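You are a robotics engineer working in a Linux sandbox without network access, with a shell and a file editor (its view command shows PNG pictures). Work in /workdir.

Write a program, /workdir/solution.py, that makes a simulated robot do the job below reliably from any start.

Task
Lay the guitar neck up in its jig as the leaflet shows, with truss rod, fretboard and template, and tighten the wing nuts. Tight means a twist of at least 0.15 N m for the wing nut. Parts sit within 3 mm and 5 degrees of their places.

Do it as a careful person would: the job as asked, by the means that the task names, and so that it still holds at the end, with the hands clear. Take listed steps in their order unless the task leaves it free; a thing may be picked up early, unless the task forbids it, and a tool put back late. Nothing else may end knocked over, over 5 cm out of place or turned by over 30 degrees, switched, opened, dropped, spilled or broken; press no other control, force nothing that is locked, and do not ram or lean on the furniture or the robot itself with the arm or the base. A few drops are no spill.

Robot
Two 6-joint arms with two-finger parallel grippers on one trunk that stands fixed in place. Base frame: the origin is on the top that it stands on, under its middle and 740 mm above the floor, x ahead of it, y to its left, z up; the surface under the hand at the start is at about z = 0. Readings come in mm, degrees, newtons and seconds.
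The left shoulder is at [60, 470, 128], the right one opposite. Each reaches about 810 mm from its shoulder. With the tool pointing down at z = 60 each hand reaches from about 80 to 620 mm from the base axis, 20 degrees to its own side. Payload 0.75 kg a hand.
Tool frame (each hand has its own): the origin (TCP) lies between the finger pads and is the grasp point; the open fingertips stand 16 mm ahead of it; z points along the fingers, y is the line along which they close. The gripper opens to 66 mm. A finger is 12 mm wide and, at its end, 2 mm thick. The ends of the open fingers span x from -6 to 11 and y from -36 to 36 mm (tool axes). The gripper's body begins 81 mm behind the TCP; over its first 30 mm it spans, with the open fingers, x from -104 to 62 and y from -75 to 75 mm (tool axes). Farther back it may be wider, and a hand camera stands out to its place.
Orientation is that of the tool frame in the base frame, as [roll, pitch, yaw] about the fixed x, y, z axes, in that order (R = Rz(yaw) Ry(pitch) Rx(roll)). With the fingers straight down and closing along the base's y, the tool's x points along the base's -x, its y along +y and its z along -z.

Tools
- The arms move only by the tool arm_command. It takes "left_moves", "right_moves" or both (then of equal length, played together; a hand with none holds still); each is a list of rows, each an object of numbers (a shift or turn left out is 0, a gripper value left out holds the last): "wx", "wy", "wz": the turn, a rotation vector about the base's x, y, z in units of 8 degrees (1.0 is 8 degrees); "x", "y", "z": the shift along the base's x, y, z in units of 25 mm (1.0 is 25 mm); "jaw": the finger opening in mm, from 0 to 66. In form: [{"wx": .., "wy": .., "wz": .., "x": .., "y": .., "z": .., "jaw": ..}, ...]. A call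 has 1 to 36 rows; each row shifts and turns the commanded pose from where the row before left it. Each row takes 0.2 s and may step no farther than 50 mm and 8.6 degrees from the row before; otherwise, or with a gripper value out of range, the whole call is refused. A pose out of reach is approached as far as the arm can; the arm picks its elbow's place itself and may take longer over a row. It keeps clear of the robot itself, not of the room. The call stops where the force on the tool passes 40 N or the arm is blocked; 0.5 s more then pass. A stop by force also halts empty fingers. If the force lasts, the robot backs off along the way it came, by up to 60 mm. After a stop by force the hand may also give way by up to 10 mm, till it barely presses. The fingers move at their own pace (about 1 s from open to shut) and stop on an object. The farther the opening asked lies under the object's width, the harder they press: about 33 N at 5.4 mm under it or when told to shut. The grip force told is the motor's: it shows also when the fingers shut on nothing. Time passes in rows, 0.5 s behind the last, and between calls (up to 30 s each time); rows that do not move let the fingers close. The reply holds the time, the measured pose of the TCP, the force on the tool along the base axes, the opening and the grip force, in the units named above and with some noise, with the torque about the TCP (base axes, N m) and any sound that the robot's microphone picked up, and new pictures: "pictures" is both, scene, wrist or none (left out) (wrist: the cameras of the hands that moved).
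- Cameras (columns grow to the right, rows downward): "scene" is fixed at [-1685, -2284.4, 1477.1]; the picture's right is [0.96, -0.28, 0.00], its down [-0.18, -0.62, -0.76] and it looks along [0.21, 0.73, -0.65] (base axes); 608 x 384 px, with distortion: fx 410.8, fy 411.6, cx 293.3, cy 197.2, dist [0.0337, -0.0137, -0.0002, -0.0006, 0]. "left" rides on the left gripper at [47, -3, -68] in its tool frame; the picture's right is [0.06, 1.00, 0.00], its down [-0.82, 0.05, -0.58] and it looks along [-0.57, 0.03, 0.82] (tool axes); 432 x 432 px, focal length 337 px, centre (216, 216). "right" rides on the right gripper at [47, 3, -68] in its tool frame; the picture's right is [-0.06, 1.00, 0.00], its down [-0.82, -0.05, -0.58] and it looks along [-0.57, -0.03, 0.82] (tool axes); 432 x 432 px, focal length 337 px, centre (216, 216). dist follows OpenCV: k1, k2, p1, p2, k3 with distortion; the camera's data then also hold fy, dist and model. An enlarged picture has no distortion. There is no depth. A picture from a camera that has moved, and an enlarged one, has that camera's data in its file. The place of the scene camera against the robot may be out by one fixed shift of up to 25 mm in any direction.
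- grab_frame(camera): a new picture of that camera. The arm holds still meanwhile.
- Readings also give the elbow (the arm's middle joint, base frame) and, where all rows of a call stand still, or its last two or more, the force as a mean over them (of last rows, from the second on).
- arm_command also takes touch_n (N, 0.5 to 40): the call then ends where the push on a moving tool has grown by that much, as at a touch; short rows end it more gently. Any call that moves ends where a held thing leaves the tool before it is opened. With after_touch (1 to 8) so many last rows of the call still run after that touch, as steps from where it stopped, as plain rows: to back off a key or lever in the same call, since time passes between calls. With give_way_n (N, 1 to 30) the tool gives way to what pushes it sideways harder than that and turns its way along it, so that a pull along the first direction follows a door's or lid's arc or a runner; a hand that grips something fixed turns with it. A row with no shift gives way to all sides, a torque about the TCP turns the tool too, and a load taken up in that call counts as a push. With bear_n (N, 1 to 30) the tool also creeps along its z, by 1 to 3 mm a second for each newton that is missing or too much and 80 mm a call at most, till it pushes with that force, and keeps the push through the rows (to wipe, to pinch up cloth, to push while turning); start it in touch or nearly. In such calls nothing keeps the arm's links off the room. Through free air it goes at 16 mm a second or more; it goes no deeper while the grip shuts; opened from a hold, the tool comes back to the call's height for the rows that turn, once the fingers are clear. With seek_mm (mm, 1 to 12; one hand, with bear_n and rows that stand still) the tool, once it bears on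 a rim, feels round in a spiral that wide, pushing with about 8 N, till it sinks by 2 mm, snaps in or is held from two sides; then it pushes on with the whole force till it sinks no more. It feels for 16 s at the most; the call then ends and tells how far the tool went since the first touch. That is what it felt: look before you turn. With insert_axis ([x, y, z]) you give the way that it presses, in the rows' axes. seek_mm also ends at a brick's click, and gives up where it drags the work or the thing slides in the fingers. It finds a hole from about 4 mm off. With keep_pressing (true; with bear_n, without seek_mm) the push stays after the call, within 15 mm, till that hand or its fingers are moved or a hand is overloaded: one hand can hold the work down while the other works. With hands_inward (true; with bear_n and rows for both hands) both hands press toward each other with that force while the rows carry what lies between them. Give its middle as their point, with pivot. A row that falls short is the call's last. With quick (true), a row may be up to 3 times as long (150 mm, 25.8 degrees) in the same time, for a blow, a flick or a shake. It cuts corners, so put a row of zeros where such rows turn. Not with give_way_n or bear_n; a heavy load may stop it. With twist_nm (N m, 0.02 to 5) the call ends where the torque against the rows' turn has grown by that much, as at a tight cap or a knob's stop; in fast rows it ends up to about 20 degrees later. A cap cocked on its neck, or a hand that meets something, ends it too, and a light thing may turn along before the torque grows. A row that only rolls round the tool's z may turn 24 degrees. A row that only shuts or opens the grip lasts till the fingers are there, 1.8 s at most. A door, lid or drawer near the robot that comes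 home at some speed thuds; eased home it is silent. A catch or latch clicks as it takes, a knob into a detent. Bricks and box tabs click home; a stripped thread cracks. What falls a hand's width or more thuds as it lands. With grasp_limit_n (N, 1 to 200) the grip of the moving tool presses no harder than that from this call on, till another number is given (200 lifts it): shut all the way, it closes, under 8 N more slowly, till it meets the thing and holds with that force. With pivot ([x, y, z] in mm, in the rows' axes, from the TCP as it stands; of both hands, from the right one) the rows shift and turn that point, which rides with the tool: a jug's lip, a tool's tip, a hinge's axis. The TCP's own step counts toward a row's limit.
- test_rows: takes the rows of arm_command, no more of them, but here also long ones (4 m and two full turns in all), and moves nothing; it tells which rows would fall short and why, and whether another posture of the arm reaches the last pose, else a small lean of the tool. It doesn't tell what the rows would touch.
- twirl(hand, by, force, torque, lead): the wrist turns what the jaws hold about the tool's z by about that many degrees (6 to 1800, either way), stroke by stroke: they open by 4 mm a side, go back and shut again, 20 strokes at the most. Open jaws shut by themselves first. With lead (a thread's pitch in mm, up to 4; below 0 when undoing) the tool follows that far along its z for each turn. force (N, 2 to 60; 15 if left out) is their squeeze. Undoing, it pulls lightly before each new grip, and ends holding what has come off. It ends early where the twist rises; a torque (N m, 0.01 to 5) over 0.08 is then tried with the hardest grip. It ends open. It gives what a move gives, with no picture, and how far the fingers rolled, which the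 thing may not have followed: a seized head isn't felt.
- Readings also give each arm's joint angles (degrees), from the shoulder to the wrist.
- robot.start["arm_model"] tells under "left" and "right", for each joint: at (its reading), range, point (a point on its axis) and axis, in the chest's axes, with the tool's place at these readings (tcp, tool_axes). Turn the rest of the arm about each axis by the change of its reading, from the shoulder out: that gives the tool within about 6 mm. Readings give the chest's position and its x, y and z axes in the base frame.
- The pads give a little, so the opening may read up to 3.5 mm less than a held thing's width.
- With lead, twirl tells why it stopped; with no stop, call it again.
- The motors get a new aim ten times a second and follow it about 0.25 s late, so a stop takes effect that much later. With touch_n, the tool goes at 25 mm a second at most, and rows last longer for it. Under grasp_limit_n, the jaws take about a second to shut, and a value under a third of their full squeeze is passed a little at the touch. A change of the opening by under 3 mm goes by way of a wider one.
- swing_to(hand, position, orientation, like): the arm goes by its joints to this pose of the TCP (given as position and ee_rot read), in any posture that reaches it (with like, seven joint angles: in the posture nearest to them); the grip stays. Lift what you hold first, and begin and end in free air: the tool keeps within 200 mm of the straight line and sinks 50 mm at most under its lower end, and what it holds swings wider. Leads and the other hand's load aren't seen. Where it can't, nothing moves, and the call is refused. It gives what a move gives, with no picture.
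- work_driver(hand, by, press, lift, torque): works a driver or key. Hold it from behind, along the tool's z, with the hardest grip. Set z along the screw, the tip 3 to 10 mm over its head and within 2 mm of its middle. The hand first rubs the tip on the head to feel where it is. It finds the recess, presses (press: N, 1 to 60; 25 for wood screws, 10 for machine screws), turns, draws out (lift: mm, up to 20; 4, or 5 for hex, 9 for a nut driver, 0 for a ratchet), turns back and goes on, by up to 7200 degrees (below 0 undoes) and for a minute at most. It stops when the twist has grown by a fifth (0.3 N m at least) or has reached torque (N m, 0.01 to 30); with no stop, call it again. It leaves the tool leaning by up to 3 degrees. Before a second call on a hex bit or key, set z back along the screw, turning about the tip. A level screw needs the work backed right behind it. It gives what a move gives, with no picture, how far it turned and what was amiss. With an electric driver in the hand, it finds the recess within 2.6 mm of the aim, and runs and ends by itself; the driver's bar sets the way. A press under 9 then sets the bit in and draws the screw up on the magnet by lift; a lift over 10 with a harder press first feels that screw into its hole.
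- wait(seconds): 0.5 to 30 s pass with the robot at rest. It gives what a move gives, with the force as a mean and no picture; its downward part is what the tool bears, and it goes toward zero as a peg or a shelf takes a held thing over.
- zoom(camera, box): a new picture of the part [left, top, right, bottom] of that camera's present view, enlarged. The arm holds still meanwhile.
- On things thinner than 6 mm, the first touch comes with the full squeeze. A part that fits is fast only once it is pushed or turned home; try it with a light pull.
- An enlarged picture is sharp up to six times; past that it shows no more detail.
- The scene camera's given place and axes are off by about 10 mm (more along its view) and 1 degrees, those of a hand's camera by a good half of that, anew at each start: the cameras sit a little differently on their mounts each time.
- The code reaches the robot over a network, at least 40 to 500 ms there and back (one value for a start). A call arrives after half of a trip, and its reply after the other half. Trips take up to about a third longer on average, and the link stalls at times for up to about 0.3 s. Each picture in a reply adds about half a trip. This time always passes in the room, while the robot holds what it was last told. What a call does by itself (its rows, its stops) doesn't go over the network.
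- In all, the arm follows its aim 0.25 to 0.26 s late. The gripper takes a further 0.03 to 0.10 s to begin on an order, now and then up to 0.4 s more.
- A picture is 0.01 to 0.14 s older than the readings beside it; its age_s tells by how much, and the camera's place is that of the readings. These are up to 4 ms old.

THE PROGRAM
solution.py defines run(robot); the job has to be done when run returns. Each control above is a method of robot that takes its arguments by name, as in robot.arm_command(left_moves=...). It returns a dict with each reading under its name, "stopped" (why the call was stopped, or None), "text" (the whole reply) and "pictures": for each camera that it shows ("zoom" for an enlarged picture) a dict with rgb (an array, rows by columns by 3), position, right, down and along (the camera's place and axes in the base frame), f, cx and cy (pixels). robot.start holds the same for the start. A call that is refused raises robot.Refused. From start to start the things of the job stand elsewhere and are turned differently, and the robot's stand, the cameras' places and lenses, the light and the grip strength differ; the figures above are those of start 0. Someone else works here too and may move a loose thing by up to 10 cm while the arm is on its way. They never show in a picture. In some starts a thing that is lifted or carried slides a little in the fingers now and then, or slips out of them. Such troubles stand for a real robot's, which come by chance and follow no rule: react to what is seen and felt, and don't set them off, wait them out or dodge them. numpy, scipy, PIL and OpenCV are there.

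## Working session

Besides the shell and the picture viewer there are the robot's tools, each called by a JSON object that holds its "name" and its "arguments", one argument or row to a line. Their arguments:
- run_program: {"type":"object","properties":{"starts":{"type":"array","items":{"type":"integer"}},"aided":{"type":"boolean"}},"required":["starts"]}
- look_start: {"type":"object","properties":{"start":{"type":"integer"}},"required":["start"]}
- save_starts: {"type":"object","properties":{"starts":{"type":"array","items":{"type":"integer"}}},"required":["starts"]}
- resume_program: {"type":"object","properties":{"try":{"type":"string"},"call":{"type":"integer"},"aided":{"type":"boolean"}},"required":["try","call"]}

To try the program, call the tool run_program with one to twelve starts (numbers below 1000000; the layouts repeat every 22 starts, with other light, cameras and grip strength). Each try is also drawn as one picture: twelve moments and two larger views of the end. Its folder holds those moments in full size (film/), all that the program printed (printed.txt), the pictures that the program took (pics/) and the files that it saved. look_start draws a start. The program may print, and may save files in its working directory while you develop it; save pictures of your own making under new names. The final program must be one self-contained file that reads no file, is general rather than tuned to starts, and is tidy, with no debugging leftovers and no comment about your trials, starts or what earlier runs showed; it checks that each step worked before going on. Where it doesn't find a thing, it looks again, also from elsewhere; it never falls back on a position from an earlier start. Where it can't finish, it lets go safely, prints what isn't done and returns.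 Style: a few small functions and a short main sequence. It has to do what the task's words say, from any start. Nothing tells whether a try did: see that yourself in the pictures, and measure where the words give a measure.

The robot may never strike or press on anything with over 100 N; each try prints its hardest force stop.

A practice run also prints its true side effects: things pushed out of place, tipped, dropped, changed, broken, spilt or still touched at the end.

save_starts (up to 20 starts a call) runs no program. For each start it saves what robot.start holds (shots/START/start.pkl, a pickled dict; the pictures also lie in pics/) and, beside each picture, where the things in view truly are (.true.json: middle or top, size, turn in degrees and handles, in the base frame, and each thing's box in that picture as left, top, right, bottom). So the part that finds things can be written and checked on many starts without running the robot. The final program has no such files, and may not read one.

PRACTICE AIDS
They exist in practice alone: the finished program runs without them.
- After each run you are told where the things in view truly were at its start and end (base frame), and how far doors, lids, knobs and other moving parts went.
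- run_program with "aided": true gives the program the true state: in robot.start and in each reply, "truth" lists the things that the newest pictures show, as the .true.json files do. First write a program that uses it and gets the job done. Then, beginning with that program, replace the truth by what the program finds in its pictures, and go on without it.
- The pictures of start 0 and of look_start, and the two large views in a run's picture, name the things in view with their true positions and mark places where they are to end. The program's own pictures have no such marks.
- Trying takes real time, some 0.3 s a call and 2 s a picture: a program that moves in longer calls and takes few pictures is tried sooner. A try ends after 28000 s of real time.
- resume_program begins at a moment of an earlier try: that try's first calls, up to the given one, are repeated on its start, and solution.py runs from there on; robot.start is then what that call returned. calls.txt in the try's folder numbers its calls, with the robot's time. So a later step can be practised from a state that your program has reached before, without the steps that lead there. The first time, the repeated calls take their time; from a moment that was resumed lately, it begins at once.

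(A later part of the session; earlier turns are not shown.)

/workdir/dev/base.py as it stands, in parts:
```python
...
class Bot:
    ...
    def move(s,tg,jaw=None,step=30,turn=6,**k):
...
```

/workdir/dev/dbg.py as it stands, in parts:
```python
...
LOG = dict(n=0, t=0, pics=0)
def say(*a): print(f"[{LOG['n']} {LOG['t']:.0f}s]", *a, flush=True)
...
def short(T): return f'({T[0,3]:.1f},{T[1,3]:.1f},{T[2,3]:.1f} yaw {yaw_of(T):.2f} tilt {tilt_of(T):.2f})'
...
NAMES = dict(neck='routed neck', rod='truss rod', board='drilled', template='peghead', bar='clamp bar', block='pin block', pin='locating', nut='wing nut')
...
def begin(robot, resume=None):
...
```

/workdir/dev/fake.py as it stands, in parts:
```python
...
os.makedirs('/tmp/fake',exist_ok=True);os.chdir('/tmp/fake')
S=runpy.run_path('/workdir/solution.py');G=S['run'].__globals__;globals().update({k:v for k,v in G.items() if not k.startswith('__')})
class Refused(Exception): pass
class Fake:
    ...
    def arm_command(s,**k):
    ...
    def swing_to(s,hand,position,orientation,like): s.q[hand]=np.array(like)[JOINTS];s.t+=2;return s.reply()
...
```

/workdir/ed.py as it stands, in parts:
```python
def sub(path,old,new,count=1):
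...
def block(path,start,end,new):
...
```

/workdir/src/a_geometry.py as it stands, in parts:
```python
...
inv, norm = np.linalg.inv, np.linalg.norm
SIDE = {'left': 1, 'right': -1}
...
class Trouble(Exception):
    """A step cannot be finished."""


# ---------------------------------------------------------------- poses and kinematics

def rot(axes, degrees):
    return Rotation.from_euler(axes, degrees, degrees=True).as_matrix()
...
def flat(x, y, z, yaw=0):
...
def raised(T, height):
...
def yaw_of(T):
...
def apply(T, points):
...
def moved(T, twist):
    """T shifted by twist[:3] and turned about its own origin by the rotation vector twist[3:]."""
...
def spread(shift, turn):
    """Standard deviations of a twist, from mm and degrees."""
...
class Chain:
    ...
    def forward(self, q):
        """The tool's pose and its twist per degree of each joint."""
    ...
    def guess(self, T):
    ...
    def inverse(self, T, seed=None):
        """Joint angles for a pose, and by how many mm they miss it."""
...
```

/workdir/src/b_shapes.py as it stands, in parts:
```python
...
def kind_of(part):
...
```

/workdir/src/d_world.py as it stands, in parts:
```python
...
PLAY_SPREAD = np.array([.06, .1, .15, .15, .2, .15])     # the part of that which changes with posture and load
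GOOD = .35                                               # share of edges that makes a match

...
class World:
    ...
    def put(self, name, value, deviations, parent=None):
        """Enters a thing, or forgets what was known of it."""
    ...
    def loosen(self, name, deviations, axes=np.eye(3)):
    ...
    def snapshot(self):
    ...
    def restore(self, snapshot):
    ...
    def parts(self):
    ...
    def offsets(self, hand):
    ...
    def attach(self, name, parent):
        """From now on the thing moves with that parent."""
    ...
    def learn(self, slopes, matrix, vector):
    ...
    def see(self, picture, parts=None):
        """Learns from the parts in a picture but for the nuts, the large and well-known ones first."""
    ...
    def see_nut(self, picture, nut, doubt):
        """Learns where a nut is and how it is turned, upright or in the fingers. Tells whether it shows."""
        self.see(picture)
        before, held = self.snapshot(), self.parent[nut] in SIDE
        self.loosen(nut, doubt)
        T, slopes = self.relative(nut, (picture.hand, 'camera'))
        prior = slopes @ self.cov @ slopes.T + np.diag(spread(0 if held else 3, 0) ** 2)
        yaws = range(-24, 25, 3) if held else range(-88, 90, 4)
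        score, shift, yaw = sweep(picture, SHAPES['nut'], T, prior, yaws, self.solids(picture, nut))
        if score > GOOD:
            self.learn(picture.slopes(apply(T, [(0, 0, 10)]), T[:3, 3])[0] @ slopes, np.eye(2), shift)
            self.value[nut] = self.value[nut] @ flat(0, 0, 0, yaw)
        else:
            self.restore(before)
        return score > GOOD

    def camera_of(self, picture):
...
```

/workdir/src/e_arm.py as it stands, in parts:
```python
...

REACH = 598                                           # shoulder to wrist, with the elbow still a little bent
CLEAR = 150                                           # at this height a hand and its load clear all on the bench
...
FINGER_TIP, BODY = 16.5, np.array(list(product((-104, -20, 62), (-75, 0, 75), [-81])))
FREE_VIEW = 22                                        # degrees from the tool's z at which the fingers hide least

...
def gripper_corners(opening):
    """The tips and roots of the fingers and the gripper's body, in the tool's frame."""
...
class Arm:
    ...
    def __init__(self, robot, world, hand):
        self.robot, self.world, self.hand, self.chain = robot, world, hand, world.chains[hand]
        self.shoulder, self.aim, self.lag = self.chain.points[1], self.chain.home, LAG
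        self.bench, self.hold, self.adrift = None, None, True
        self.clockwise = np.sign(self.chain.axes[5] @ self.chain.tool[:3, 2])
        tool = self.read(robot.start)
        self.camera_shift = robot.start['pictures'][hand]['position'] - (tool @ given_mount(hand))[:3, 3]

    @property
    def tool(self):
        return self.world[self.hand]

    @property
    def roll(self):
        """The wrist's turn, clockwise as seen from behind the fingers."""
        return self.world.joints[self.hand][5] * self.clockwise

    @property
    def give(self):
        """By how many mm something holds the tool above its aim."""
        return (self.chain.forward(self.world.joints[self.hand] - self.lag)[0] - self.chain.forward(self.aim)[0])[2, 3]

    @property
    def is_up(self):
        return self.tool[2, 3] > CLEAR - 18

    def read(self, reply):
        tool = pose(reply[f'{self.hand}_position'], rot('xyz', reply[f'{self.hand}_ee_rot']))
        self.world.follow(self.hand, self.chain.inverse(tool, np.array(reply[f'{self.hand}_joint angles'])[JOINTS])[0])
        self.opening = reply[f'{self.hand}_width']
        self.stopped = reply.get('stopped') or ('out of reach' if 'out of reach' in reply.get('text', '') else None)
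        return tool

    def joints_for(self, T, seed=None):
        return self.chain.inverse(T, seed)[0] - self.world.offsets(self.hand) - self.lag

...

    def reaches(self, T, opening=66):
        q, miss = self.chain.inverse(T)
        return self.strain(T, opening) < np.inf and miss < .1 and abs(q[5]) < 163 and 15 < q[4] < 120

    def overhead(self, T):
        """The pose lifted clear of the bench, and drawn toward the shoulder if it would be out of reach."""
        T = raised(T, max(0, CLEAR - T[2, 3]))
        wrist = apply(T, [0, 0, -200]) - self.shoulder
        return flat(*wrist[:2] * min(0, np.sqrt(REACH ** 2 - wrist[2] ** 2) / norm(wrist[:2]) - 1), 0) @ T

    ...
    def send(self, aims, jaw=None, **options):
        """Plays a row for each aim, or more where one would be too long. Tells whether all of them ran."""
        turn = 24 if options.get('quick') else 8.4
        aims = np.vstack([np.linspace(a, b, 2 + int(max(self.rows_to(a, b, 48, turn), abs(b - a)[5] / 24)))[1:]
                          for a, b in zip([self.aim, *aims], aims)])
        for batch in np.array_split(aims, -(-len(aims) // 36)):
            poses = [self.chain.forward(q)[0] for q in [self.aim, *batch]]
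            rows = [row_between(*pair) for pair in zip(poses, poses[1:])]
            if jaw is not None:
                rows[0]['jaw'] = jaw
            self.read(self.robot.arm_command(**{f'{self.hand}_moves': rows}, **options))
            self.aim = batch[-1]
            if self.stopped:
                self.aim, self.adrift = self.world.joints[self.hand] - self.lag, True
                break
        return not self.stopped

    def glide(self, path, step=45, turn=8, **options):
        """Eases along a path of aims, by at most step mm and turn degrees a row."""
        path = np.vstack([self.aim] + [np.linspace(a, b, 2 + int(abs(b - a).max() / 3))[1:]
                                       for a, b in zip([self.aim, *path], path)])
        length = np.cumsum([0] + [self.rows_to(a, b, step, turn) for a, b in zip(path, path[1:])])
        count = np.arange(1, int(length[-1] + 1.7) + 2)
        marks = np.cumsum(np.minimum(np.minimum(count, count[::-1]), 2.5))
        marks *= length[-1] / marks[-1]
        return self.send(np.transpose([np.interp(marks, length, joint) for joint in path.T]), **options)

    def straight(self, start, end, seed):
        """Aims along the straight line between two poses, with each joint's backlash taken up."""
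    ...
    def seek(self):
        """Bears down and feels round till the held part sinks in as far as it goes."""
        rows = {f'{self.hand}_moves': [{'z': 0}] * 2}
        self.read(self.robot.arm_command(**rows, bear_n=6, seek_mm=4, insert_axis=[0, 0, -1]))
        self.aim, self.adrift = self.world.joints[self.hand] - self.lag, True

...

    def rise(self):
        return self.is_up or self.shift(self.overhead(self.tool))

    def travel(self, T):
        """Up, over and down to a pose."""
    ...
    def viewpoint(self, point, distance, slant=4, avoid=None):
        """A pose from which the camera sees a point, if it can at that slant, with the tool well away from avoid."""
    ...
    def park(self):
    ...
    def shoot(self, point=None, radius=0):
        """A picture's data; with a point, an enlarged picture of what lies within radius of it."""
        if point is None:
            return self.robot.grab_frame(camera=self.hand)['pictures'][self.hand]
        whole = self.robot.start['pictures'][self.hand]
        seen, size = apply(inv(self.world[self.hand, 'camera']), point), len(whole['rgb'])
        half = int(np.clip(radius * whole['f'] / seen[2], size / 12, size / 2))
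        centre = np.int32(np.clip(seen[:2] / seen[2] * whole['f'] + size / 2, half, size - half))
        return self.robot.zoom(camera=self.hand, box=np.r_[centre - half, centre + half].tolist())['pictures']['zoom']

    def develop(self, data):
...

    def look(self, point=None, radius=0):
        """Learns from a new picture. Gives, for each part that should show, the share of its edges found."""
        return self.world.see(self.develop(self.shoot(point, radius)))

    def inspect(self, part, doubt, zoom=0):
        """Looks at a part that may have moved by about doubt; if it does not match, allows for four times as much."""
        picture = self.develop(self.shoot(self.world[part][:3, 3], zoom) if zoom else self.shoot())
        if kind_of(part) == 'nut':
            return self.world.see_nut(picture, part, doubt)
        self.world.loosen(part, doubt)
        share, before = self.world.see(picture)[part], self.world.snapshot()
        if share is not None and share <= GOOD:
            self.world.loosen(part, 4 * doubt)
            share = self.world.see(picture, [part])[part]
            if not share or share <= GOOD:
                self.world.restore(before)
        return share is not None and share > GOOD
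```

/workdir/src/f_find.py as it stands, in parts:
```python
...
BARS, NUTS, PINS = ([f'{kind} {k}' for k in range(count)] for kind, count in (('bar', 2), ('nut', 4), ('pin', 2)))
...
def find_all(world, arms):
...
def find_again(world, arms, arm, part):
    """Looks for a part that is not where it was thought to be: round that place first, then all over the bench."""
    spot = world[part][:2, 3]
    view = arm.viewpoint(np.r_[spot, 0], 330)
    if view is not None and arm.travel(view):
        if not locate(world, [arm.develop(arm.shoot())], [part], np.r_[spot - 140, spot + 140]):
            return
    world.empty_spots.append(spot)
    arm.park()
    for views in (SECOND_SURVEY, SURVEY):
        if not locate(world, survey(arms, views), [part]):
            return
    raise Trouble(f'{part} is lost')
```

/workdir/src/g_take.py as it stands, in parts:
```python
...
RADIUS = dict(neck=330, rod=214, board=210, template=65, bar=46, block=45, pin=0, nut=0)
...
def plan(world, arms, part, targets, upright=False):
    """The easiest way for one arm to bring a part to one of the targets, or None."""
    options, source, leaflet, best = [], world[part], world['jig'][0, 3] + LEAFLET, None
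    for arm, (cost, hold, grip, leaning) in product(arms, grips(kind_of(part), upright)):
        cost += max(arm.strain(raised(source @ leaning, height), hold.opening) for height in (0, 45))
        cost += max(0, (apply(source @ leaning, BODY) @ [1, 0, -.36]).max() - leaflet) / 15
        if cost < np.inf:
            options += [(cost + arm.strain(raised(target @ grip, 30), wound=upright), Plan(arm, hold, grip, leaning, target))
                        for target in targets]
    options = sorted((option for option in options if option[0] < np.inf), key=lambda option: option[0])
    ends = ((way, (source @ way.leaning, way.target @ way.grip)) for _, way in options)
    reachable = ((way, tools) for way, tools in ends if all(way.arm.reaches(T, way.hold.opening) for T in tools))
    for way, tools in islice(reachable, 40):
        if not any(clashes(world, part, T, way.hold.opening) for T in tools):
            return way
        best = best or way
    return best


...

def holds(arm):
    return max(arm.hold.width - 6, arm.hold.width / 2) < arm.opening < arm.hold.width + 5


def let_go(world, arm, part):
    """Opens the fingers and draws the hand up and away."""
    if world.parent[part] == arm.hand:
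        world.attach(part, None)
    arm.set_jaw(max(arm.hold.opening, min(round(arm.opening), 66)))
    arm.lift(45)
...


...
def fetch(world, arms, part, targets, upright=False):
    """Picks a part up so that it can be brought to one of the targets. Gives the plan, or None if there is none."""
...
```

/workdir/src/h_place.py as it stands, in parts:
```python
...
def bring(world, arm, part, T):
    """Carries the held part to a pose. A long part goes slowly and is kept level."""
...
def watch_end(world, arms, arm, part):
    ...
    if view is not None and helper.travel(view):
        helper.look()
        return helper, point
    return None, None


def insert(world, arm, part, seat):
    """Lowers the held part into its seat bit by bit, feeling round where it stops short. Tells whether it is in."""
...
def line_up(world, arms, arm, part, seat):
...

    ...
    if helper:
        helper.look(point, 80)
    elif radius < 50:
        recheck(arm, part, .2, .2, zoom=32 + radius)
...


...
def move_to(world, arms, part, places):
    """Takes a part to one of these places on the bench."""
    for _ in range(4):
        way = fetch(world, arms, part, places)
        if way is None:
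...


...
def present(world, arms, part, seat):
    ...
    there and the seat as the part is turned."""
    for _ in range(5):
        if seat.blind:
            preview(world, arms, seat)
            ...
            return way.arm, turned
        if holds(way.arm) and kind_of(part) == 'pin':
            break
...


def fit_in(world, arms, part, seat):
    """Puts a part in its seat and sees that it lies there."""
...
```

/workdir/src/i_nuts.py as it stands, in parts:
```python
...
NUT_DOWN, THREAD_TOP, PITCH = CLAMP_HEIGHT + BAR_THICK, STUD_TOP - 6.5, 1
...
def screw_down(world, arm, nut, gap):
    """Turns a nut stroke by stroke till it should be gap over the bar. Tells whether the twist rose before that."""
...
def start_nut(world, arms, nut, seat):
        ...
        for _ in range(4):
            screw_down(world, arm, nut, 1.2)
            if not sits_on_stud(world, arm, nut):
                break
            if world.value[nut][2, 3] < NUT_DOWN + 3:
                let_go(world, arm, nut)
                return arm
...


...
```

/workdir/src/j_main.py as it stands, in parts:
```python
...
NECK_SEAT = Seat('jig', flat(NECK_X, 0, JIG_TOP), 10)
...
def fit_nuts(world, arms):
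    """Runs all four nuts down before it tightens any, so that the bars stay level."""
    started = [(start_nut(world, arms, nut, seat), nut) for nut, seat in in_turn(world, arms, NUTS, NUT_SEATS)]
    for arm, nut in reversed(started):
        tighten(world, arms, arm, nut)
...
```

```bash
cd /workdir && python3 - <<'P'
from ed import *
A='src/e_arm.py'
sub('src/a_geometry.py','''    """A step cannot be finished."""
''','''    """A step cannot be finished."""


class Slipped(Exception):
    """A part is no longer in the fingers as it was taken."""
''')
sub(A,"REACH = 598                                           # shoulder to wrist, with the elbow still a little bent",
      "REACH = 600                                           # shoulder to wrist, with the elbow still a little bent")
sub(A,"""FREE_VIEW = 22 ""","""SLIDE = spread([8, 1, 6], [1.5, 6, 1.5])              # how far a part may slide in the fingers, in the tool's axes
FREE_VIEW = 22 """)
sub(A,'''    def read(self, reply):''','''    @property
    def load(self):
        return next((part for part in self.world.parts() if self.world.parent[part] == self.hand), None)

    @property
    def holds(self):
        return max(self.hold.width - 6, self.hold.width / 2) < self.opening < self.hold.width + 5

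    def read(self, reply):''')
block(A,'    def joints_for(','    def reaches(','''    def arrive(self, reply, aim=None):
        """Takes the reply to a move. Tells whether the move got to its aim."""
        self.read(reply)
        self.aim = aim
        if self.stopped or aim is None:
            self.aim, self.adrift = self.world.joints[self.hand] - self.lag, True
        if self.load and not self.holds:
            raise Slipped
        return not self.stopped

    def wrist(self, T):
        return apply(T, [0, 0, -200]) - self.shoulder

    def joints_for(self, T, seed=None):
        """The aim for a pose; at the very end of its reach the tool leans a little."""
        stretch = norm(self.wrist(T))
        axis = np.cross(T[:3, 2], self.wrist(T) / stretch)
        T = moved(T, np.r_[0, 0, 0, axis / (axis @ axis + 1e-6) * max(0, stretch - REACH) / 200])
        return self.chain.inverse(T, seed)[0] - self.world.offsets(self.hand) - self.lag

    def strain(self, T, opening=66, wound=False):
        """How awkward a pose is; infinite where it is out of reach or meets the arm's own base.
        A wound wrist is ready for a long clockwise turn."""
        stretch, corners = norm(self.wrist(T)), apply(T, gripper_corners(opening))
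        room = norm(corners[:, :2] - self.shoulder[:2], axis=1) - np.where(corners[:, 2] < 108, 108, 72)
        if stretch > REACH + 5 or room.min() < 0:
            return np.inf
        roll = (self.chain.guess(T)[5] + 180) % 360 - 180
        winding = abs(roll + 130 * self.clockwise) if wound else max(0, abs(roll) - 110)
        return np.interp(stretch, [520, 590, 605], [0, 2, 8]) + np.maximum(0, 20 - room).sum() / 2.5 + winding / 20

''')
sub(A,'''        wrist = apply(T, [0, 0, -200]) - self.shoulder
        return flat(*wrist[:2] * min(0, np.sqrt(REACH ** 2 - wrist[2] ** 2) / norm(wrist[:2]) - 1), 0) @ T''',
'''        wrist = self.wrist(T)
        return flat(*wrist[:2] * min(0, np.sqrt((REACH - 4) ** 2 - wrist[2] ** 2) / norm(wrist[:2]) - 1), 0) @ T''')
block(A,"            self.read(self.robot.arm_command(**{f'{self.hand}_moves': rows}, **options))","    def glide(",
'''            if not self.arrive(self.robot.arm_command(**{f'{self.hand}_moves': rows}, **options), batch[-1]):
                return False
        return True

''')
block(A,"        self.read(self.robot.arm_command(**rows, bear_n","    def rise(",
'''        self.arrive(self.robot.arm_command(**rows, bear_n=6, seek_mm=4, insert_axis=[0, 0, -1]))

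    def swing(self, T):
        """Goes quickly to a pose in free air."""
        q = self.joints_for(T)
        aim = self.chain.forward(q)[0]
        angles = Rotation.from_matrix(aim[:3, :3]).as_euler('xyz', degrees=True)
        try:
            reply = self.robot.swing_to(hand=self.hand, position=aim[:3, 3].tolist(), orientation=angles.tolist(),
                                        like=np.insert(q, 2, 0).tolist())
        except self.robot.Refused:
            return self.glide([q])
        self.adrift = False
        return self.arrive(reply, q)

''')
block(A,"    def look(self",None,'''    def look(self, point=None, radius=0):
        return self.develop(self.shoot(point, radius))

    def inspect(self, part, doubt, zoom=0, point=None):
        """Looks at a part, or round a point of it, that may have moved by about doubt; if it does not match, allows
        for much more. Tells whether it shows."""
        world = self.world
        picture = self.look(world[part][:3, 3] if point is None else point, zoom)
        if kind_of(part) == 'nut':
            return world.see_nut(picture, part, doubt)
        world.loosen(part, doubt)
        if (world.see(picture)[part] or 0) > GOOD:
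            return True
        before = world.snapshot()
        world.loosen(part, SLIDE if world.parent[part] in SIDE else 4 * doubt)
        if (world.see(picture, [part])[part] or 0) > GOOD:
            return True
        world.restore(before)
        return False
''')
sub(A,'''        """A picture's data; with a point, an enlarged picture of what lies within radius of it."""
        if point is None:''','''        """A picture's data; with a radius, an enlarged picture of what lies that near the point."""
        if not radius:''')
sub('src/f_find.py','[arm.develop(arm.shoot())]','[arm.look()]')
G='src/g_take.py';H='src/h_place.py'
block(G,'def holds(arm)','def let_go','')
for f in (G,H,'src/i_nuts.py','src/j_main.py'):
    s=open('/workdir/'+f).read().replace('holds(way.arm)','way.arm.holds').replace('holds(arm)','arm.holds');open('/workdir/'+f,'w').write(s)
sub(G,'raised(target @ grip, 30)','raised(target @ grip, 12 if upright else 30)')
sub(H,'''        helper.look()
''','''        world.see(helper.look(), [other for other in world.parts() if other != part and other not in NUTS])
''')
sub(H,"        helper.look(point, 80)\n","        helper.inspect(part, spread([2.5, .2, .5], [.1, .3, .1]), 80, point)\n")
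N='src/i_nuts.py'
sub(N,'screw_down(world, arm, nut, 1.2)','screw_down(world, arm, nut, 1)')
sub(N,'''            if world.value[nut][2, 3] < NUT_DOWN + 3:
                let_go''','''            if world.value[nut][2, 3] < NUT_DOWN + 1.3:
                let_go''')
sub(N,"        for _ in range(4):\n            screw_down","        for _ in range(5):\n            screw_down")
sub('src/j_main.py','for arm, nut in reversed(started):','for arm, nut in sorted(started, key=lambda pair: -world.value[pair[1]][2, 3]):')
sub('src/j_main.py','before it tightens any, so that the bars stay level.','before it tightens any, the highest first, so that the bars stay level.')
sub('src/d_world.py',"        if score > GOOD:\n            self.learn(picture.slopes","        if score > FAIR:\n            self.learn(picture.slopes")
sub('src/d_world.py',"        return score > GOOD\n","        return score > FAIR\n")
sub('src/d_world.py',"GOOD = .35                                               # share of edges that makes a match","GOOD, FAIR = .35, .28                                    # shares of edges that make a match: of a part, of a nut")
P
cat > dev/x7.py <<'P'
def run(robot):
    world, arms = begin(robot)
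    rng = np.random.default_rng(int(abs(robot.start['left_position'][0]) * 100))
    try:
        find_all(world, arms)
        fit_in(world, arms, 'neck', NECK_SEAT)
    except Exception: traceback.print_exc(); return
    for k, part in enumerate(['pin 0', 'nut 0', 'pin 1', 'nut 1', 'nut 2', 'nut 3', 'bar 0', 'bar 1', 'template', 'rod', 'board']):
        try:
            kind = kind_of(part); src = world[part]; side = np.sign(src[1, 3]); jig = world['jig']
            over = rng.random() < .5 or kind in ('rod', 'board')
            spot = flat(jig[0, 3] + rng.uniform(-45, 45), np.clip(src[1, 3], -200, 300) + rng.uniform(-40, 40), 0, yaw_of(src) + rng.uniform(-8, 8)) if over else flat(rng.uniform(200, 250), side * rng.uniform(40, 260), 0, yaw_of(src))
            h = rng.choice([85, 125]) if over else rng.choice([35, 125])
            way = fetch(world, arms, part, [raised(spot, 30) @ flat(0, 0, 0, a) for a in ([0] if RADIUS[kind] > 100 else range(0, 360, 60))])
            if way is None: continue
            arm = way.arm
            bring(world, arm, part, raised(way.target, h - 30))
            at = world[part]; world.attach(part, None)
            d = rng.uniform(-30, 30, 2) * (h > 100) + .5
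            arm.send(arm.straight(arm.tool, flat(*d, 0) @ arm.tool, arm.aim), jaw=66)
            say('DROP', part, short(at), 'over' if over else 'bench', d)
            world.put(part, flat(0, 0, -900), spread(1, 1))
            view = arm.viewpoint(np.r_[at[:2, 3], 0], 360); arm.travel(view); world.see(arm.look()); n0 = LOG['n']
            ts = [t for t in LOG.get('truth') or [] if t['name'].startswith(NAMES[kind])]
            if not ts: say('NOT IN VIEW'); continue
            t = min(ts, key=lambda t: norm(np.array(t['centre'][:2]) - at[:2, 3])); say('LANDED', part, n0, t)
            c = np.array(t['centre'], float)
            for slant in (4, 34):
                view = arm.viewpoint(c, 170 + RADIUS[kind], slant)
                if view is not None and arm.travel(view):
                    world.see(arm.look())
                    if RADIUS[kind] == 0: world.see(arm.look(c, 60))
                    say('CLOSE', part, LOG['n'], [u for u in LOG['truth'] if u['name'] == t['name'] and norm(u['centre'] - c) < 30])
        except Exception: traceback.print_exc()
    for arm in arms: arm.park()
P
./build.sh dev/dbg.py dev/x7.py && (timeout 500 python3 dev/fake.py 0 | tail -5 | cut -c1-200)
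```

```text
1789 solution.py
[380 639s] jaw 0 tool [536.47 349.85  29.72] give [-0.  0.  0.  0.  0.  0.] F [0, 0, 0] M [0, 0, 0] w 49.5
[381 641s] lift 45.0 tool [542.67 351.31  90.85] give [-0.01  0.    0.    0.    0.    0.  ] F [0, 0, 0] M [0, 0, 0] w 49.5
[381 641s] TAKE board True
[384 647s] DROP board (359.3,302.5,125.0 yaw -83.12 tilt 0.17) over [17.04  2.45]
[386 649s] NOT IN VIEWTraceback (most recent call last):
  File "/workdir/solution.py", line 1768, in run
    way = fetch(world, arms, part, [raised(spot, 30) @ flat(0, 0, 0, a) for a in ([0] if RADIUS[kind] > 100 else range(0, 360, 60))])
  File "/workdir/solution.py", line 1253, in fetch
    raise Trouble(f'{part} cannot be picked up')
<run_path>.Trouble: nut 0 cannot be picked up
```

```bash
cd /workdir && (timeout 500 python3 dev/fake.py 0 2>&1 | grep -A22 "plan nut 0" | head -40 | cut -c1-180)
```

```text
[65 106s] plan nut 0 (348.0,555.0,0.0 yaw 33.00 tilt 0.00) ('left', 14.2, '(1.0,0.0,16.5 yaw 0.00 tilt 0.00)', '(372.8,311.0,30.0 yaw 39.45 tilt 0.00)')
[69 113s] jaw 28 tool [348.87 555.55 150.04] give [ 0.03  0.01  0.04 -0.    0.   -0.  ] F [0, 0, 0] M [0, 0, 0] w 28
[72 118s] settle left [-0.04 -0.01 -0.01  0.   -0.    0.  ] lag [ 0.  0.  0. -0. -0.  0.]
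[73 120s] lower 26.0 tool [348.87 555.55  13.5 ] give [-0.01 -0.    0.01 -0.    0.    0.  ] F [0, 0, 0] M [0, 0, 0] w 28
[73 120s] found at left [ 0.  0. -3.  0.  0.  0.]
[75 123s] lift 23.0 tool [359.54 560.25  50.94] give [-0.01 -0.    0.01 -0.    0.    0.  ] F [0, 0, 0] M [0, 0, 0] w 28
[76 125s] settle left [ 0.01  0.   -0.01 -0.   -0.   -0.  ] lag [ 0. -0.  0. -0. -0.  0.]
[77 127s] lower 26.0 tool [349.06 555.64  13.38] give [-0.01 -0.    0.   -0.    0.    0.  ] F [0, 0, 0] M [0, 0, 0] w 28
[77 127s] found at left [ 0.    0.   -3.12  0.    0.    0.  ]
[79 130s] lift 23.0 tool [359.27 560.49  50.25] give [-0.01 -0.    0.01 -0.    0.    0.  ] F [0, 0, 0] M [0, 0, 0] w 28
[80 132s] settle left [ 0.06  0.02  0.04  0.   -0.01 -0.  ] lag [ 0.   -0.    0.01 -0.   -0.    0.  ]
[81 134s] lower 26.0 tool [349.06 555.65  13.16] give [-0.01 -0.    0.   -0.    0.    0.  ] F [0, 0, 0] M [0, 0, 0] w 28
[81 134s] found at left [ 0.    0.   -3.35  0.    0.    0.  ]
[83 137s] lift 23.0 tool [358.94 560.52  49.95] give [-0.01 -0.    0.01 -0.    0.    0.  ] F [0, 0, 0] M [0, 0, 0] w 28
[83 137s] close in False [13.2   1.79 32.9  -0.54  2.33 -0.05]
[83 137s] TAKE nut 0 False
[84 139s] jaw 28 tool [358.92 560.51  49.93] give [-0.01 -0.    0.01 -0.    0.    0.  ] F [0, 0, 0] M [0, 0, 0] w 28
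[85 141s] lift 45.0 tool [364.25 564.26 106.7 ] give [-0.01 -0.    0.01 -0.    0.   -0.  ] F [0, 0, 0] M [0, 0, 0] w 28
[88 145s] RECOVERED nut 0
[88 145s] plan nut 0 (348.0,555.0,0.0 yaw 33.00 tilt 0.00) ('left', 14.2, '(1.0,0.0,16.5 yaw 0.00 tilt 0.00)', '(372.8,311.0,30.0 yaw 39.45 tilt 0.00)')
[91 150s] jaw 28 tool [348.75 555.52 149.79] give [ 0.03  0.01  0.   -0.   -0.   -0.  ] F [0, 0, 0] M [0, 0, 0] w 28
[94 155s] settle left [-0.02 -0.01  0.02  0.    0.    0.  ] lag [ 0.  0.  0. -0. -0.  0.]
[95 157s] lower 26.0 tool [349.34 555.74  13.31] give [-0.01 -0.    0.   -0.    0.    0.  ] F [0, 0, 0] M [0, 0, 0] w 28
[95 157s] found at left [ 0.   0.  -3.2  0.   0.   0. ]
[97 160s] lift 23.0 tool [359.95 560.74  50.38] give [-0.01 -0.    0.01 -0.    0.    0.  ] F [0, 0, 0] M [0, 0, 0] w 28
[98 162s] settle left [ 0.09  0.03  0.07  0.   -0.02 -0.  ] lag [ 0. -0.  0. -0. -0.  0.]
[99 164s] lower 25.9 tool [349.2  555.71  12.99] give [-0.01 -0.    0.   -0.    0.    0.  ] F [0, 0, 0] M [0, 0, 0] w 28
[99 164s] found at left [ 0.    0.   -3.52  0.    0.    0.  ]
[101 167s] lift 23.0 tool [358.92 560.66  49.71] give [-0.01 -0.    0.01 -0.    0.    0.  ] F [0, 0, 0] M [0, 0, 0] w 28
[102 169s] settle left [ 0.15  0.05  0.14  0.01 -0.03 -0.  ] lag [ 0.   -0.    0.01 -0.   -0.    0.  ]
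[103 171s] lower 25.9 tool [349.09 555.67  12.74] give [-0.01 -0.    0.   -0.    0.    0.  ] F [0, 0, 0] M [0, 0, 0] w 28
[103 171s] found at left [ 0.    0.   -3.78  0.    0.    0.  ]
[105 174s] lift 23.0 tool [358.59 560.61  49.4 ] give [-0.01 -0.    0.01 -0.    0.    0.  ] F [0, 0, 0] M [0, 0, 0] w 28
[105 174s] close in False [12.82  1.45 32.4  -0.47  2.2  -0.07]
[105 174s] TAKE nut 0 False
[106 175s] jaw 28 tool [358.55 560.6   49.36] give [-0.01 -0.    0.01 -0.    0.    0.  ] F [0, 0, 0] M [0, 0, 0] w 28
[107 178s] lift 45.0 tool [363.5  564.23 105.5 ] give [-0.01 -0.    0.01 -0.    0.   -0.  ] F [0, 0, 0] M [0, 0, 0] w 28
[110 182s] RECOVERED nut 0
[110 182s] plan nut 0 (348.0,555.0,0.0 yaw 33.00 tilt 0.00) ('left', 14.2, '(1.0,0.0,16.5 yaw 0.00 tilt 0.00)', '(372.8,311.0,30.0 yaw 39.45 tilt 0.00)')
[113 187s] jaw 28 tool [348.63 555.48 149.57] give [ 0.03  0.01  0.   -0.   -0.   -0.  ] F [0, 0, 0] M [0, 0, 0] w 28
```

{"name": "run_program", "arguments": {
  "starts": [1,12,20,21],
  "aided": true
}}

```text
start 1: the program ran to its end; ended at 520 s after 318 calls; force stops 1, the hardest at 40 N; side effects: none; picture: runs/020_start1/film.png
truly, at the start (base frame, mm): routed neck blank middle [225.0, 78.0, 13.0], turned -92.0 degrees; truss rod middle [475.0, 302.0, 17.0], turned -92.0 degrees; locating pin middle [373.0, -303.0, 22.0], turned 83.0 degrees; locating pin middle [417.0, -308.0, 22.0], turned 83.0 degrees; drilled fretboard middle [538.0, 299.0, 15.0], turned -92.0 degrees; peghead template middle [497.0, -189.0, 15.0], turned -89.0 degrees; clamp bar middle [506.0, -11.0, 8.0], turned -96.0 degrees; clamp bar middle [513.0, -65.0, 8.0], turned -90.0 degrees; fretboard rest middle [513.0, 300.0, 6.0], turned -92.0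 degrees; template rest middle [498.0, -188.0, 6.0], turned -89.0 degrees; pin block middle [395.0, -306.0, 9.0], turned -97.0 degrees; leaflet middle [696.0, 141.0, 133.0], turned -91.0 degrees
truly, at the end (base frame, mm): routed neck blank middle [368.0, 112.0, 31.0], turned -90.0 degrees; truss rod middle [325.0, 310.0, 38.0], turned -107.0 degrees; drilled fretboard middle [347.0, 277.0, 65.0], turned -87.0 degrees; peghead template middle [334.0, -162.0, 41.0], turned -86.0 degrees; clamp bar middle [217.0, -174.0, 8.0], turned -96.0 degrees; clamp bar middle [231.0, -49.0, 8.0], turned -96.0 degrees; wing nut middle [240.0, 254.0, 7.0], turned -34.0 degrees; pin block middle [393.0, -306.0, 9.0], turned -98.0 degrees; fretboard rest middle [513.0, 300.0, 6.0], turned -92.0 degrees; upper cross brace middle [368.0, 655.0, 8.0], turned 0.0 degrees; template rest middle [498.0, -188.0, 6.0], turned -89.0 degrees; lower cross brace middle [368.0, 705.0, 8.0], turned 0.0 degrees; straight brace middle [518.0, 670.0, 8.0], turned -90.0 degrees
at 40 N
[303 496s] NOTE arm_command None stops so far: 1, the hardest at 40 N
[304 498s] NOTE arm_command None stops so far: 1, the hardest at 40 N
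[304 498s] settle left [-0.04  0.09 -0.36 -0.16  0.01  0.03] lag [-0.23  0.27  0.46 -0.39 -0.13 -0.22]
[305 500s] NOTE arm_command None stops so far: 1, the hardest at 40 N
[305 500s] lower 10.2 tool [534.44 298.16  29.26] give [ 1.3  -0.57 -0.09  0.08 -0.   -0.01] F [1.1, 0.5, 2.4] M [0.1, 0.05, -0.08] w 66.1
[305 500s] close in True [ 0.61 -1.23  0.14 -0.   -0.14 -0.08]
[306 502s] NOTE arm_command None stops so far: 1, the hardest at 40 N
[306 502s] jaw 0 tool [532.6  297.65  27.54] give [-0.47 -1.07 -1.8  -0.19  0.32  0.17] F [0.2, 1.1, 3.5] M [0.08, -0.01, 0.0] w 48.9
[307 504s] NOTE arm_command None stops so far: 1, the hardest at 40 N
[307 504s] lift 45.0 tool [533.23 296.99  68.34] give [ -5.45  -1.59 -20.8    0.61   2.33   0.04] F [0.8, -0.2, -3.7] M [-0.03, -0.02, -0.06] w 48.9
[307 504s] TAKE board True
[308 504s] look left rod:0.00 board:0.87 template:0.00 bar 0:0.00 bar 1:0.00 board in hand moved [ 0.71 -0.23 -1.89 -0.34  0.24  0.11]
[308 504s]     TRUE board [538.0, 299.0, 56.0] yaw -92.0 tilt 1 z [52.0, 59.0] est (532.8,299.2,52.7 yaw -92.30 tilt 0.53)
[309 509s] NOTE arm_command None stops so far: 1, the hardest at 40 N
[310 510s] NOTE arm_command None stops so far: 1, the hardest at 40 N
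[310 510s] DROP board (337.1,276.6,86.0 yaw -92.30 tilt 0.29) over [0.5 0.5]
[311 511s] NOTE arm_command None stops so far: 1, the hardest at 40 N
[312 513s] NOTE swing_to None stops so far: 1, the hardest at 40 N
[313 513s] look left jig:0.30 neck:0.16 rod:0.03 board:0.02 template:0.00 bar 0:0.00 bar 1:0.00
[313 513s] LANDED board 313 {'name': 'drilled fretboard', 'centre': [347.0, 277.0, 65.0], 'size': [465.0, 54.0, 6.0], 'yaw': -87.0, 'tilt': 23, 'foot_top_z': [38.0, 93.0]}
[314 516s] NOTE swing_to None stops so far: 1, the hardest at 40 N
[315 516s] look left jig:0.49 neck:0.09 rod:0.00 board:0.03
[315 516s] CLOSE board 315 [{'name': 'drilled fretboard', 'centre': [347.0, 277.0, 65.0], 'size': [465.0, 54.0, 6.0], 'yaw': -87.0, 'tilt': 23, 'foot_top_z': [38.0, 93.0]}]
[316 518s] NOTE swing_to None stops so far: 1, the hardest at 40 N
[317 518s] look left jig:0.43 neck:0.10
[317 518s] CLOSE board 317 [{'name': 'drilled fretboard', 'centre': [347.0, 277.0, 65.0], 'size': [465.0, 54.0, 6.0], 'yaw': -87.0, 'tilt': 23, 'foot_top_z': [38.0, 93.0]}]
[318 520s] NOTE swing_to None stops so far: 1, the hardest at 40 N

start 12: the program ran to its end; ended at 574 s after 346 calls; force stops 0; side effects: none; picture: runs/020_start12/film.png
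truly, at the start (base frame, mm): routed neck blank middle [155.0, 74.0, 13.0], turned 81.0 degrees; truss rod middle [467.0, 125.0, 17.0], turned -85.0 degrees; locating pin middle [378.0, -461.0, 22.0], turned 84.0 degrees; drilled fretboard middle [530.0, 129.0, 15.0], turned -85.0 degrees; peghead template middle [502.0, -356.0, 15.0], turned -90.0 degrees; clamp bar middle [489.0, -189.0, 8.0], turned 18.0 degrees; clamp bar middle [658.0, -300.0, 8.0], turned 155.0 degrees; wing nut middle [429.0, 450.0, 9.0], turned -179.0 degrees; lower cross brace middle [368.0, 555.0, 8.0], turned 0.0 degrees; upper cross brace middle [368.0, 505.0, 8.0], turned 0.0 degrees; straight brace middle [518.0, 520.0, 8.0], turned -90.0 degrees; pin block middle [400.0, -463.0, 9.0], turned -96.0 degrees; template rest middle [503.0, -355.0, 6.0], turned -90.0 degrees; leaflet middle [691.0, 770.0, 133.0], turned -90.0 degrees; ukulele end block middle [448.0, 1010.0, 29.0], turned -90.0 degrees
truly, at the end (base frame, mm): routed neck blank middle [368.0, -38.0, 31.0], turned -90.0 degrees; truss rod middle [386.0, 135.0, 45.0], turned -83.0 degrees; locating pin middle [461.0, -295.0, 3.0], turned 68.0 degrees; drilled fretboard middle [382.0, 149.0, 52.0], turned -72.0 degrees; peghead template middle [240.0, -145.0, 20.0], turned -31.0 degrees; clamp bar middle [258.0, -255.0, 18.0], turned 74.0 degrees; wing nut middle [350.0, 40.0, 49.0], turned -146.0 degrees; wing nut middle [296.0, 40.0, 9.0], turned 113.0 degrees; wing nut middle [441.0, 287.0, 10.0], turned 95.0 degrees; pin block middle [402.0, -463.0, 9.0], turned -96.0 degrees; upper cross brace middle [368.0, 505.0, 8.0], turned 0.0 degrees; lower cross brace middle [368.0, 555.0, 8.0], turned 0.0 degrees; template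 rest middle [503.0, -355.0, 6.0], turned -90.0 degrees; straight brace middle [518.0, 520.0, 8.0], turned -90.0 degrees; fretboard rest middle [505.0, 127.0, 6.0], turned -85.0 degrees
3 542s] CLOSE rod 323 [{'name': 'truss rod', 'centre': [386.0, 135.0, 45.0], 'size': [428.0, 9.0, 9.0], 'yaw': -83.0, 'tilt': 0, 'foot_top_z': [40.0, 49.0]}]
[325 544s] look left jig:0.65 neck:0.75 board:0.76
[325 544s] CLOSE rod 325 [{'name': 'truss rod', 'centre': [386.0, 135.0, 45.0], 'size': [428.0, 9.0, 9.0], 'yaw': -83.0, 'tilt': 0, 'foot_top_z': [40.0, 49.0]}]
[325 544s] plan board (528.5,125.4,11.8 yaw -85.96 tilt 0.01) ('left', 49.5, '(-1.9,0.0,17.9 yaw 0.00 tilt 10.00)', '(402.4,147.2,30.0 yaw -81.17 tilt 0.00)')
[327 546s] look left jig:0.77 neck:0.86 board:0.92 block:0.52
[327 546s]     TRUE board [530.0, 129.0, 15.0] yaw -85.0 tilt 0 z [12.0, 18.0] est (528.3,125.3,11.8 yaw -85.97 tilt 0.02)
[329 549s] look left jig:0.85 board:0.91
[329 549s]     TRUE board [530.0, 129.0, 15.0] yaw -85.0 tilt 0 z [12.0, 18.0] est (528.2,125.7,11.8 yaw -86.04 tilt 0.06)
[332 554s] settle left [-0.16  0.31  0.46  0.15 -0.12 -0.07] lag [-0.32  0.33  0.54 -0.1  -0.06 -0.15]
[333 556s] lower 9.3 tool [528.94 126.74  31.07] give [ 0.86 -0.71  0.69 -0.17 -0.04  0.15] F [1.9, -1.0, 2.0] M [0.08, 0.06, -0.06] w 65.8
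[333 556s] close in True [ 1.17 -0.84  1.2   0.01  0.24  0.23]
[334 558s] jaw 0 tool [528.43 126.44  29.56] give [ 0.36 -1.02 -0.82  0.03 -0.03  0.05] F [5.1, -1.9, 8.0] M [0.21, 0.28, -0.13] w 48.6
[335 560s] lift 45.0 tool [528.12 127.22  66.71] give [ -5.66   0.21 -26.31   1.5    2.41  -0.45] F [0.0, -1.0, -4.8] M [-0.07, -0.04, -0.07] w 48.6
[335 560s] TAKE board True
[336 560s] look left board:0.89 board in hand moved [-0.9  -0.01 -1.24 -0.23 -0.34  0.1 ]
[336 560s]     TRUE board [529.0, 130.0, 52.0] yaw -86.0 tilt 1 z [47.0, 57.0] est (527.9,125.8,48.6 yaw -86.23 tilt 0.68)
[338 565s] DROP board (405.4,148.1,86.0 yaw -81.12 tilt 0.13) over [0.5 0.5]
[341 568s] look left jig:0.37 neck:0.15 rod:0.00 board:0.00 template:0.00 bar 0:0.00 bar 1:0.00
[341 568s] LANDED board 341 {'name': 'drilled fretboard', 'centre': [382.0, 149.0, 52.0], 'size': [465.0, 54.0, 6.0], 'yaw': -72.0, 'tilt': 14, 'foot_top_z': [31.0, 73.0]}
[343 570s] look left jig:0.40 neck:0.13 rod:0.00 board:0.00
[343 570s] CLOSE board 343 [{'name': 'drilled fretboard', 'centre': [382.0, 149.0, 52.0], 'size': [465.0, 54.0, 6.0], 'yaw': -72.0, 'tilt': 14, 'foot_top_z': [31.0, 73.0]}]
[345 572s] look left jig:0.51 neck:0.18
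[345 572s] CLOSE board 345 [{'name': 'drilled fretboard', 'centre': [382.0, 149.0, 52.0], 'size': [465.0, 54.0, 6.0], 'yaw': -72.0, 'tilt': 14, 'foot_top_z': [31.0, 73.0]}]

start 20: the program ran to its end; ended at 443 s after 308 calls; force stops 0; side effects: none; picture: runs/020_start20/film.png
truly, at the start (base frame, mm): routed neck blank middle [182.0, -113.0, 13.0], turned -92.0 degrees; truss rod middle [418.0, 87.0, 17.0], turned -90.0 degrees; locating pin middle [348.0, -469.0, 22.0], turned 95.0 degrees; drilled fretboard middle [481.0, 87.0, 15.0], turned -90.0 degrees; peghead template middle [481.0, -426.0, 15.0], turned -74.0 degrees; clamp bar middle [476.0, -187.0, 8.0], turned -89.0 degrees; clamp bar middle [465.0, -262.0, 8.0], turned -82.0 degrees; fretboard rest middle [456.0, 87.0, 6.0], turned -90.0 degrees; pin block middle [326.0, -471.0, 9.0], turned -85.0 degrees; template rest middle [481.0, -424.0, 6.0], turned -74.0 degrees; leaflet middle [646.0, -95.0, 133.0], turned -90.0 degrees
truly, at the end (base frame, mm): routed neck blank middle [318.0, -88.0, 31.0], turned -90.0 degrees; truss rod middle [281.0, 109.0, 38.0], turned -83.0 degrees; drilled fretboard middle [444.0, 149.0, 17.0], turned -68.0 degrees; peghead template middle [213.0, -123.0, 20.0], turned -73.0 degrees; clamp bar middle [187.0, -64.0, 8.0], turned 2.0 degrees; wing nut middle [334.0, 141.0, 49.0], turned 57.0 degrees; pin block middle [331.0, -471.0, 9.0], turned -85.0 degrees; template rest middle [481.0, -424.0, 6.0], turned -74.0 degrees; fretboard rest middle [456.0, 87.0, 6.0], turned -90.0 degrees
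, 'size': [428.0, 9.0, 9.0], 'yaw': -83.0, 'tilt': 96, 'foot_top_z': [15.0, 61.0]}]
[289 418s] look left jig:0.67 neck:0.86 board:0.79 block:0.42
[289 418s] CLOSE rod 289 [{'name': 'truss rod', 'centre': [281.0, 109.0, 38.0], 'size': [428.0, 9.0, 9.0], 'yaw': -83.0, 'tilt': 96, 'foot_top_z': [15.0, 61.0]}]
[289 418s] plan board (487.0,91.7,12.0 yaw -89.80 tilt 0.04) ('left', 49.5, '(1.0,0.0,17.3 yaw 0.00 tilt 0.00)', '(367.9,130.7,30.0 yaw -87.82 tilt 0.00)')
[291 421s] look left jig:0.18 neck:0.72 rod:0.00 board:0.90
[291 421s]     TRUE board [481.0, 87.0, 15.0] yaw -90.0 tilt 0 z [12.0, 18.0] est (486.8,91.6,12.0 yaw -89.79 tilt 0.03)
[293 423s] look left jig:1.00 rod:0.00 board:0.89 template:0.00 bar 0:0.00 bar 1:0.00
[293 423s]     TRUE board [481.0, 87.0, 15.0] yaw -90.0 tilt 0 z [12.0, 18.0] est (486.8,91.3,11.9 yaw -89.77 tilt 0.03)
[294 425s] settle left [ 0.21  0.25 -0.15  0.07 -0.2   0.09] lag [-0.3   0.37  0.35 -0.05 -0.06 -0.26]
[295 427s] lower 9.9 tool [486.85  89.56  28.05] give [ 0.39 -0.59 -1.65 -0.    0.    0.1 ] F [2.1, -1.5, 1.8] M [0.07, 0.0, -0.04] w 65.9
[295 427s] close in True [ 0.79  0.03 -1.2  -0.2   0.09 -0.05]
[296 429s] jaw 0 tool [486.35  89.65  27.24] give [-0.1  -0.49 -2.46  0.09  0.11  0.2 ] F [5.9, -4.2, 6.8] M [0.21, 0.2, -0.04] w 48.7
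[297 431s] lift 45.0 tool [486.53  90.37  61.05] give [ -4.45   0.5  -25.07   1.62   1.96  -0.06] F [-0.1, 0.0, -5.3] M [-0.06, -0.04, -0.03] w 48.7
[297 431s] TAKE board True
[298 431s] look left rod:0.00 board:0.90 template:0.00 bar 0:0.00 bar 1:0.00 board in hand moved [-0.52  0.   -1.03 -0.37 -0.06  0.04]
[298 431s]     TRUE board [480.0, 88.0, 49.0] yaw -90.0 tilt 1 z [42.0, 55.0] est (486.3,91.7,45.6 yaw -89.78 tilt 0.79)
[300 435s] DROP board (369.3,131.7,113.4 yaw -87.99 tilt 1.50) over [-3.72  4.88]
[303 438s] look left jig:0.71 neck:0.99 rod:0.00 board:0.04 template:0.07 bar 0:0.00 bar 1:0.00
[303 438s] LANDED board 303 {'name': 'drilled fretboard', 'centre': [444.0, 149.0, 17.0], 'size': [465.0, 54.0, 6.0], 'yaw': -68.0, 'tilt': 173, 'foot_top_z': [7.0, 27.0]}
[305 439s] look left jig:0.65 neck:0.81
[305 439s] CLOSE board 305 [{'name': 'drilled fretboard', 'centre': [444.0, 149.0, 17.0], 'size': [465.0, 54.0, 6.0], 'yaw': -68.0, 'tilt': 173, 'foot_top_z': [7.0, 27.0]}]
[307 441s] look left jig:0.65 neck:0.97
[307 441s] CLOSE board 307 [{'name': 'drilled fretboard', 'centre': [444.0, 149.0, 17.0], 'size': [465.0, 54.0, 6.0], 'yaw': -68.0, 'tilt': 173, 'foot_top_z': [7.0, 27.0]}]

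start 21: the program ran to its end; ended at 647 s after 352 calls; force stops 0; side effects: none; picture: runs/020_start21/film.png
truly, at the start (base frame, mm): routed neck blank middle [239.0, -70.0, 13.0], turned -90.0 degrees; truss rod middle [460.0, 59.0, 17.0], turned -92.0 degrees; drilled fretboard middle [523.0, 56.0, 15.0], turned -92.0 degrees; peghead template middle [542.0, -386.0, 15.0], turned -98.0 degrees; clamp bar middle [513.0, -205.0, 8.0], turned -90.0 degrees; clamp bar middle [513.0, -265.0, 8.0], turned -90.0 degrees; fretboard rest middle [498.0, 57.0, 6.0], turned -92.0 degrees; leaflet middle [684.0, -66.0, 133.0], turned -90.0 degrees
truly, at the end (base frame, mm): routed neck blank middle [367.0, -87.0, 31.0], turned -90.0 degrees; truss rod middle [343.0, 72.0, 45.0], turned -89.0 degrees; locating pin middle [353.0, -219.0, 53.0], turned 125.0 degrees; drilled fretboard middle [389.0, 92.0, 56.0], turned -90.0 degrees; peghead template middle [203.0, -248.0, 3.0], turned -39.0 degrees; clamp bar middle [254.0, -80.0, 18.0], turned 84.0 degrees; clamp bar middle [203.0, -140.0, 8.0], turned -92.0 degrees; wing nut middle [63.0, 56.0, 9.0], turned 60.0 degrees; pin block middle [325.0, -496.0, 9.0], turned -118.0 degrees; lower cross brace middle [368.0, 505.0, 8.0], turned 0.0 degrees; straight brace middle [518.0, 470.0, 8.0], turned -90.0 degrees; template rest middle [544.0, -385.0, 6.0], turned -98.0 degrees
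e': 'truss rod', 'centre': [343.0, 72.0, 45.0], 'size': [428.0, 9.0, 9.0], 'yaw': -89.0, 'tilt': 0, 'foot_top_z': [40.0, 49.0]}]
[330 607s] look left jig:0.82 neck:0.39 board:0.78 block:0.83
[330 607s] CLOSE rod 330 [{'name': 'truss rod', 'centre': [343.0, 72.0, 45.0], 'size': [428.0, 9.0, 9.0], 'yaw': -89.0, 'tilt': 0, 'foot_top_z': [40.0, 49.0]}]
[330 607s] plan board (519.1,63.6,12.0 yaw -90.79 tilt 0.02) ('left', 49.5, '(-6.6,0.0,17.3 yaw 180.00 tilt 20.00)', '(381.3,98.1,30.0 yaw -87.04 tilt 0.00)')
[332 611s] look left jig:0.58 rod:0.00 board:0.75
[332 611s]     TRUE board [522.0, 57.0, 15.0] yaw -92.0 tilt 0 z [12.0, 18.0] est (518.8,63.9,12.0 yaw -90.47 tilt 0.04)
[334 614s] look left rod:0.00 board:0.89 template:0.00 bar 0:0.00 bar 1:0.00
[334 614s]     TRUE board [522.0, 57.0, 15.0] yaw -92.0 tilt 0 z [12.0, 18.0] est (518.6,65.3,12.0 yaw -90.47 tilt 0.05)
[338 622s] settle left [-1.66  1.36 -0.53 -0.01  0.33  0.03] lag [-0.24  0.28  0.87 -0.37 -0.24 -0.29]
[339 624s] lower 10.3 tool [520.5   70.32  30.82] give [ 0.89 -1.02  1.43 -0.   -0.06  0.36] F [0.4, 0.3, 3.2] M [0.1, 0.06, 0.01] w 66.0
[339 624s] close in True [-2.02  1.94  0.89 -0.36  0.04  0.3 ]
[340 626s] jaw 0 tool [519.26  69.42  29.51] give [-0.39 -1.82 -0.07 -0.27  0.42  0.08] F [0.9, 0.5, 3.5] M [0.15, 0.11, -0.11] w 48.7
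[341 628s] lift 45.0 tool [519.29  68.58  68.14] give [ -5.7   -1.67 -25.94   1.39   2.11  -0.45] F [0.0, -1.2, -3.5] M [-0.03, -0.1, -0.03] w 48.7
[341 628s] TAKE board True
[342 628s] look left rod:0.00 board:0.90 template:0.00 bar 0:0.00 bar 1:0.00 board in hand moved [-0.55  0.13 -1.63  0.14 -0.33  0.19]
[342 628s]     TRUE board [522.0, 56.0, 54.0] yaw -92.0 tilt 0 z [50.0, 58.0] est (518.7,64.9,51.1 yaw -90.74 tilt 0.38)
[344 634s] DROP board (384.6,99.0,86.4 yaw -86.54 tilt 0.03) over [0.5 0.5]
[347 639s] look left jig:0.35 neck:0.05 rod:0.00 board:0.00
[347 639s] LANDED board 347 {'name': 'drilled fretboard', 'centre': [389.0, 92.0, 56.0], 'size': [465.0, 54.0, 6.0], 'yaw': -90.0, 'tilt': 32, 'foot_top_z': [38.0, 74.0]}
[349 641s] look left jig:0.34 neck:0.12 rod:0.00 board:0.00
[349 641s] CLOSE board 349 [{'name': 'drilled fretboard', 'centre': [389.0, 92.0, 56.0], 'size': [465.0, 54.0, 6.0], 'yaw': -90.0, 'tilt': 32, 'foot_top_z': [38.0, 74.0]}]
[351 644s] look left jig:0.11 neck:0.06
[351 644s] CLOSE board 351 [{'name': 'drilled fretboard', 'centre': [389.0, 92.0, 56.0], 'size': [465.0, 54.0, 6.0], 'yaw': -90.0, 'tilt': 32, 'foot_top_z': [38.0, 74.0]}]
```

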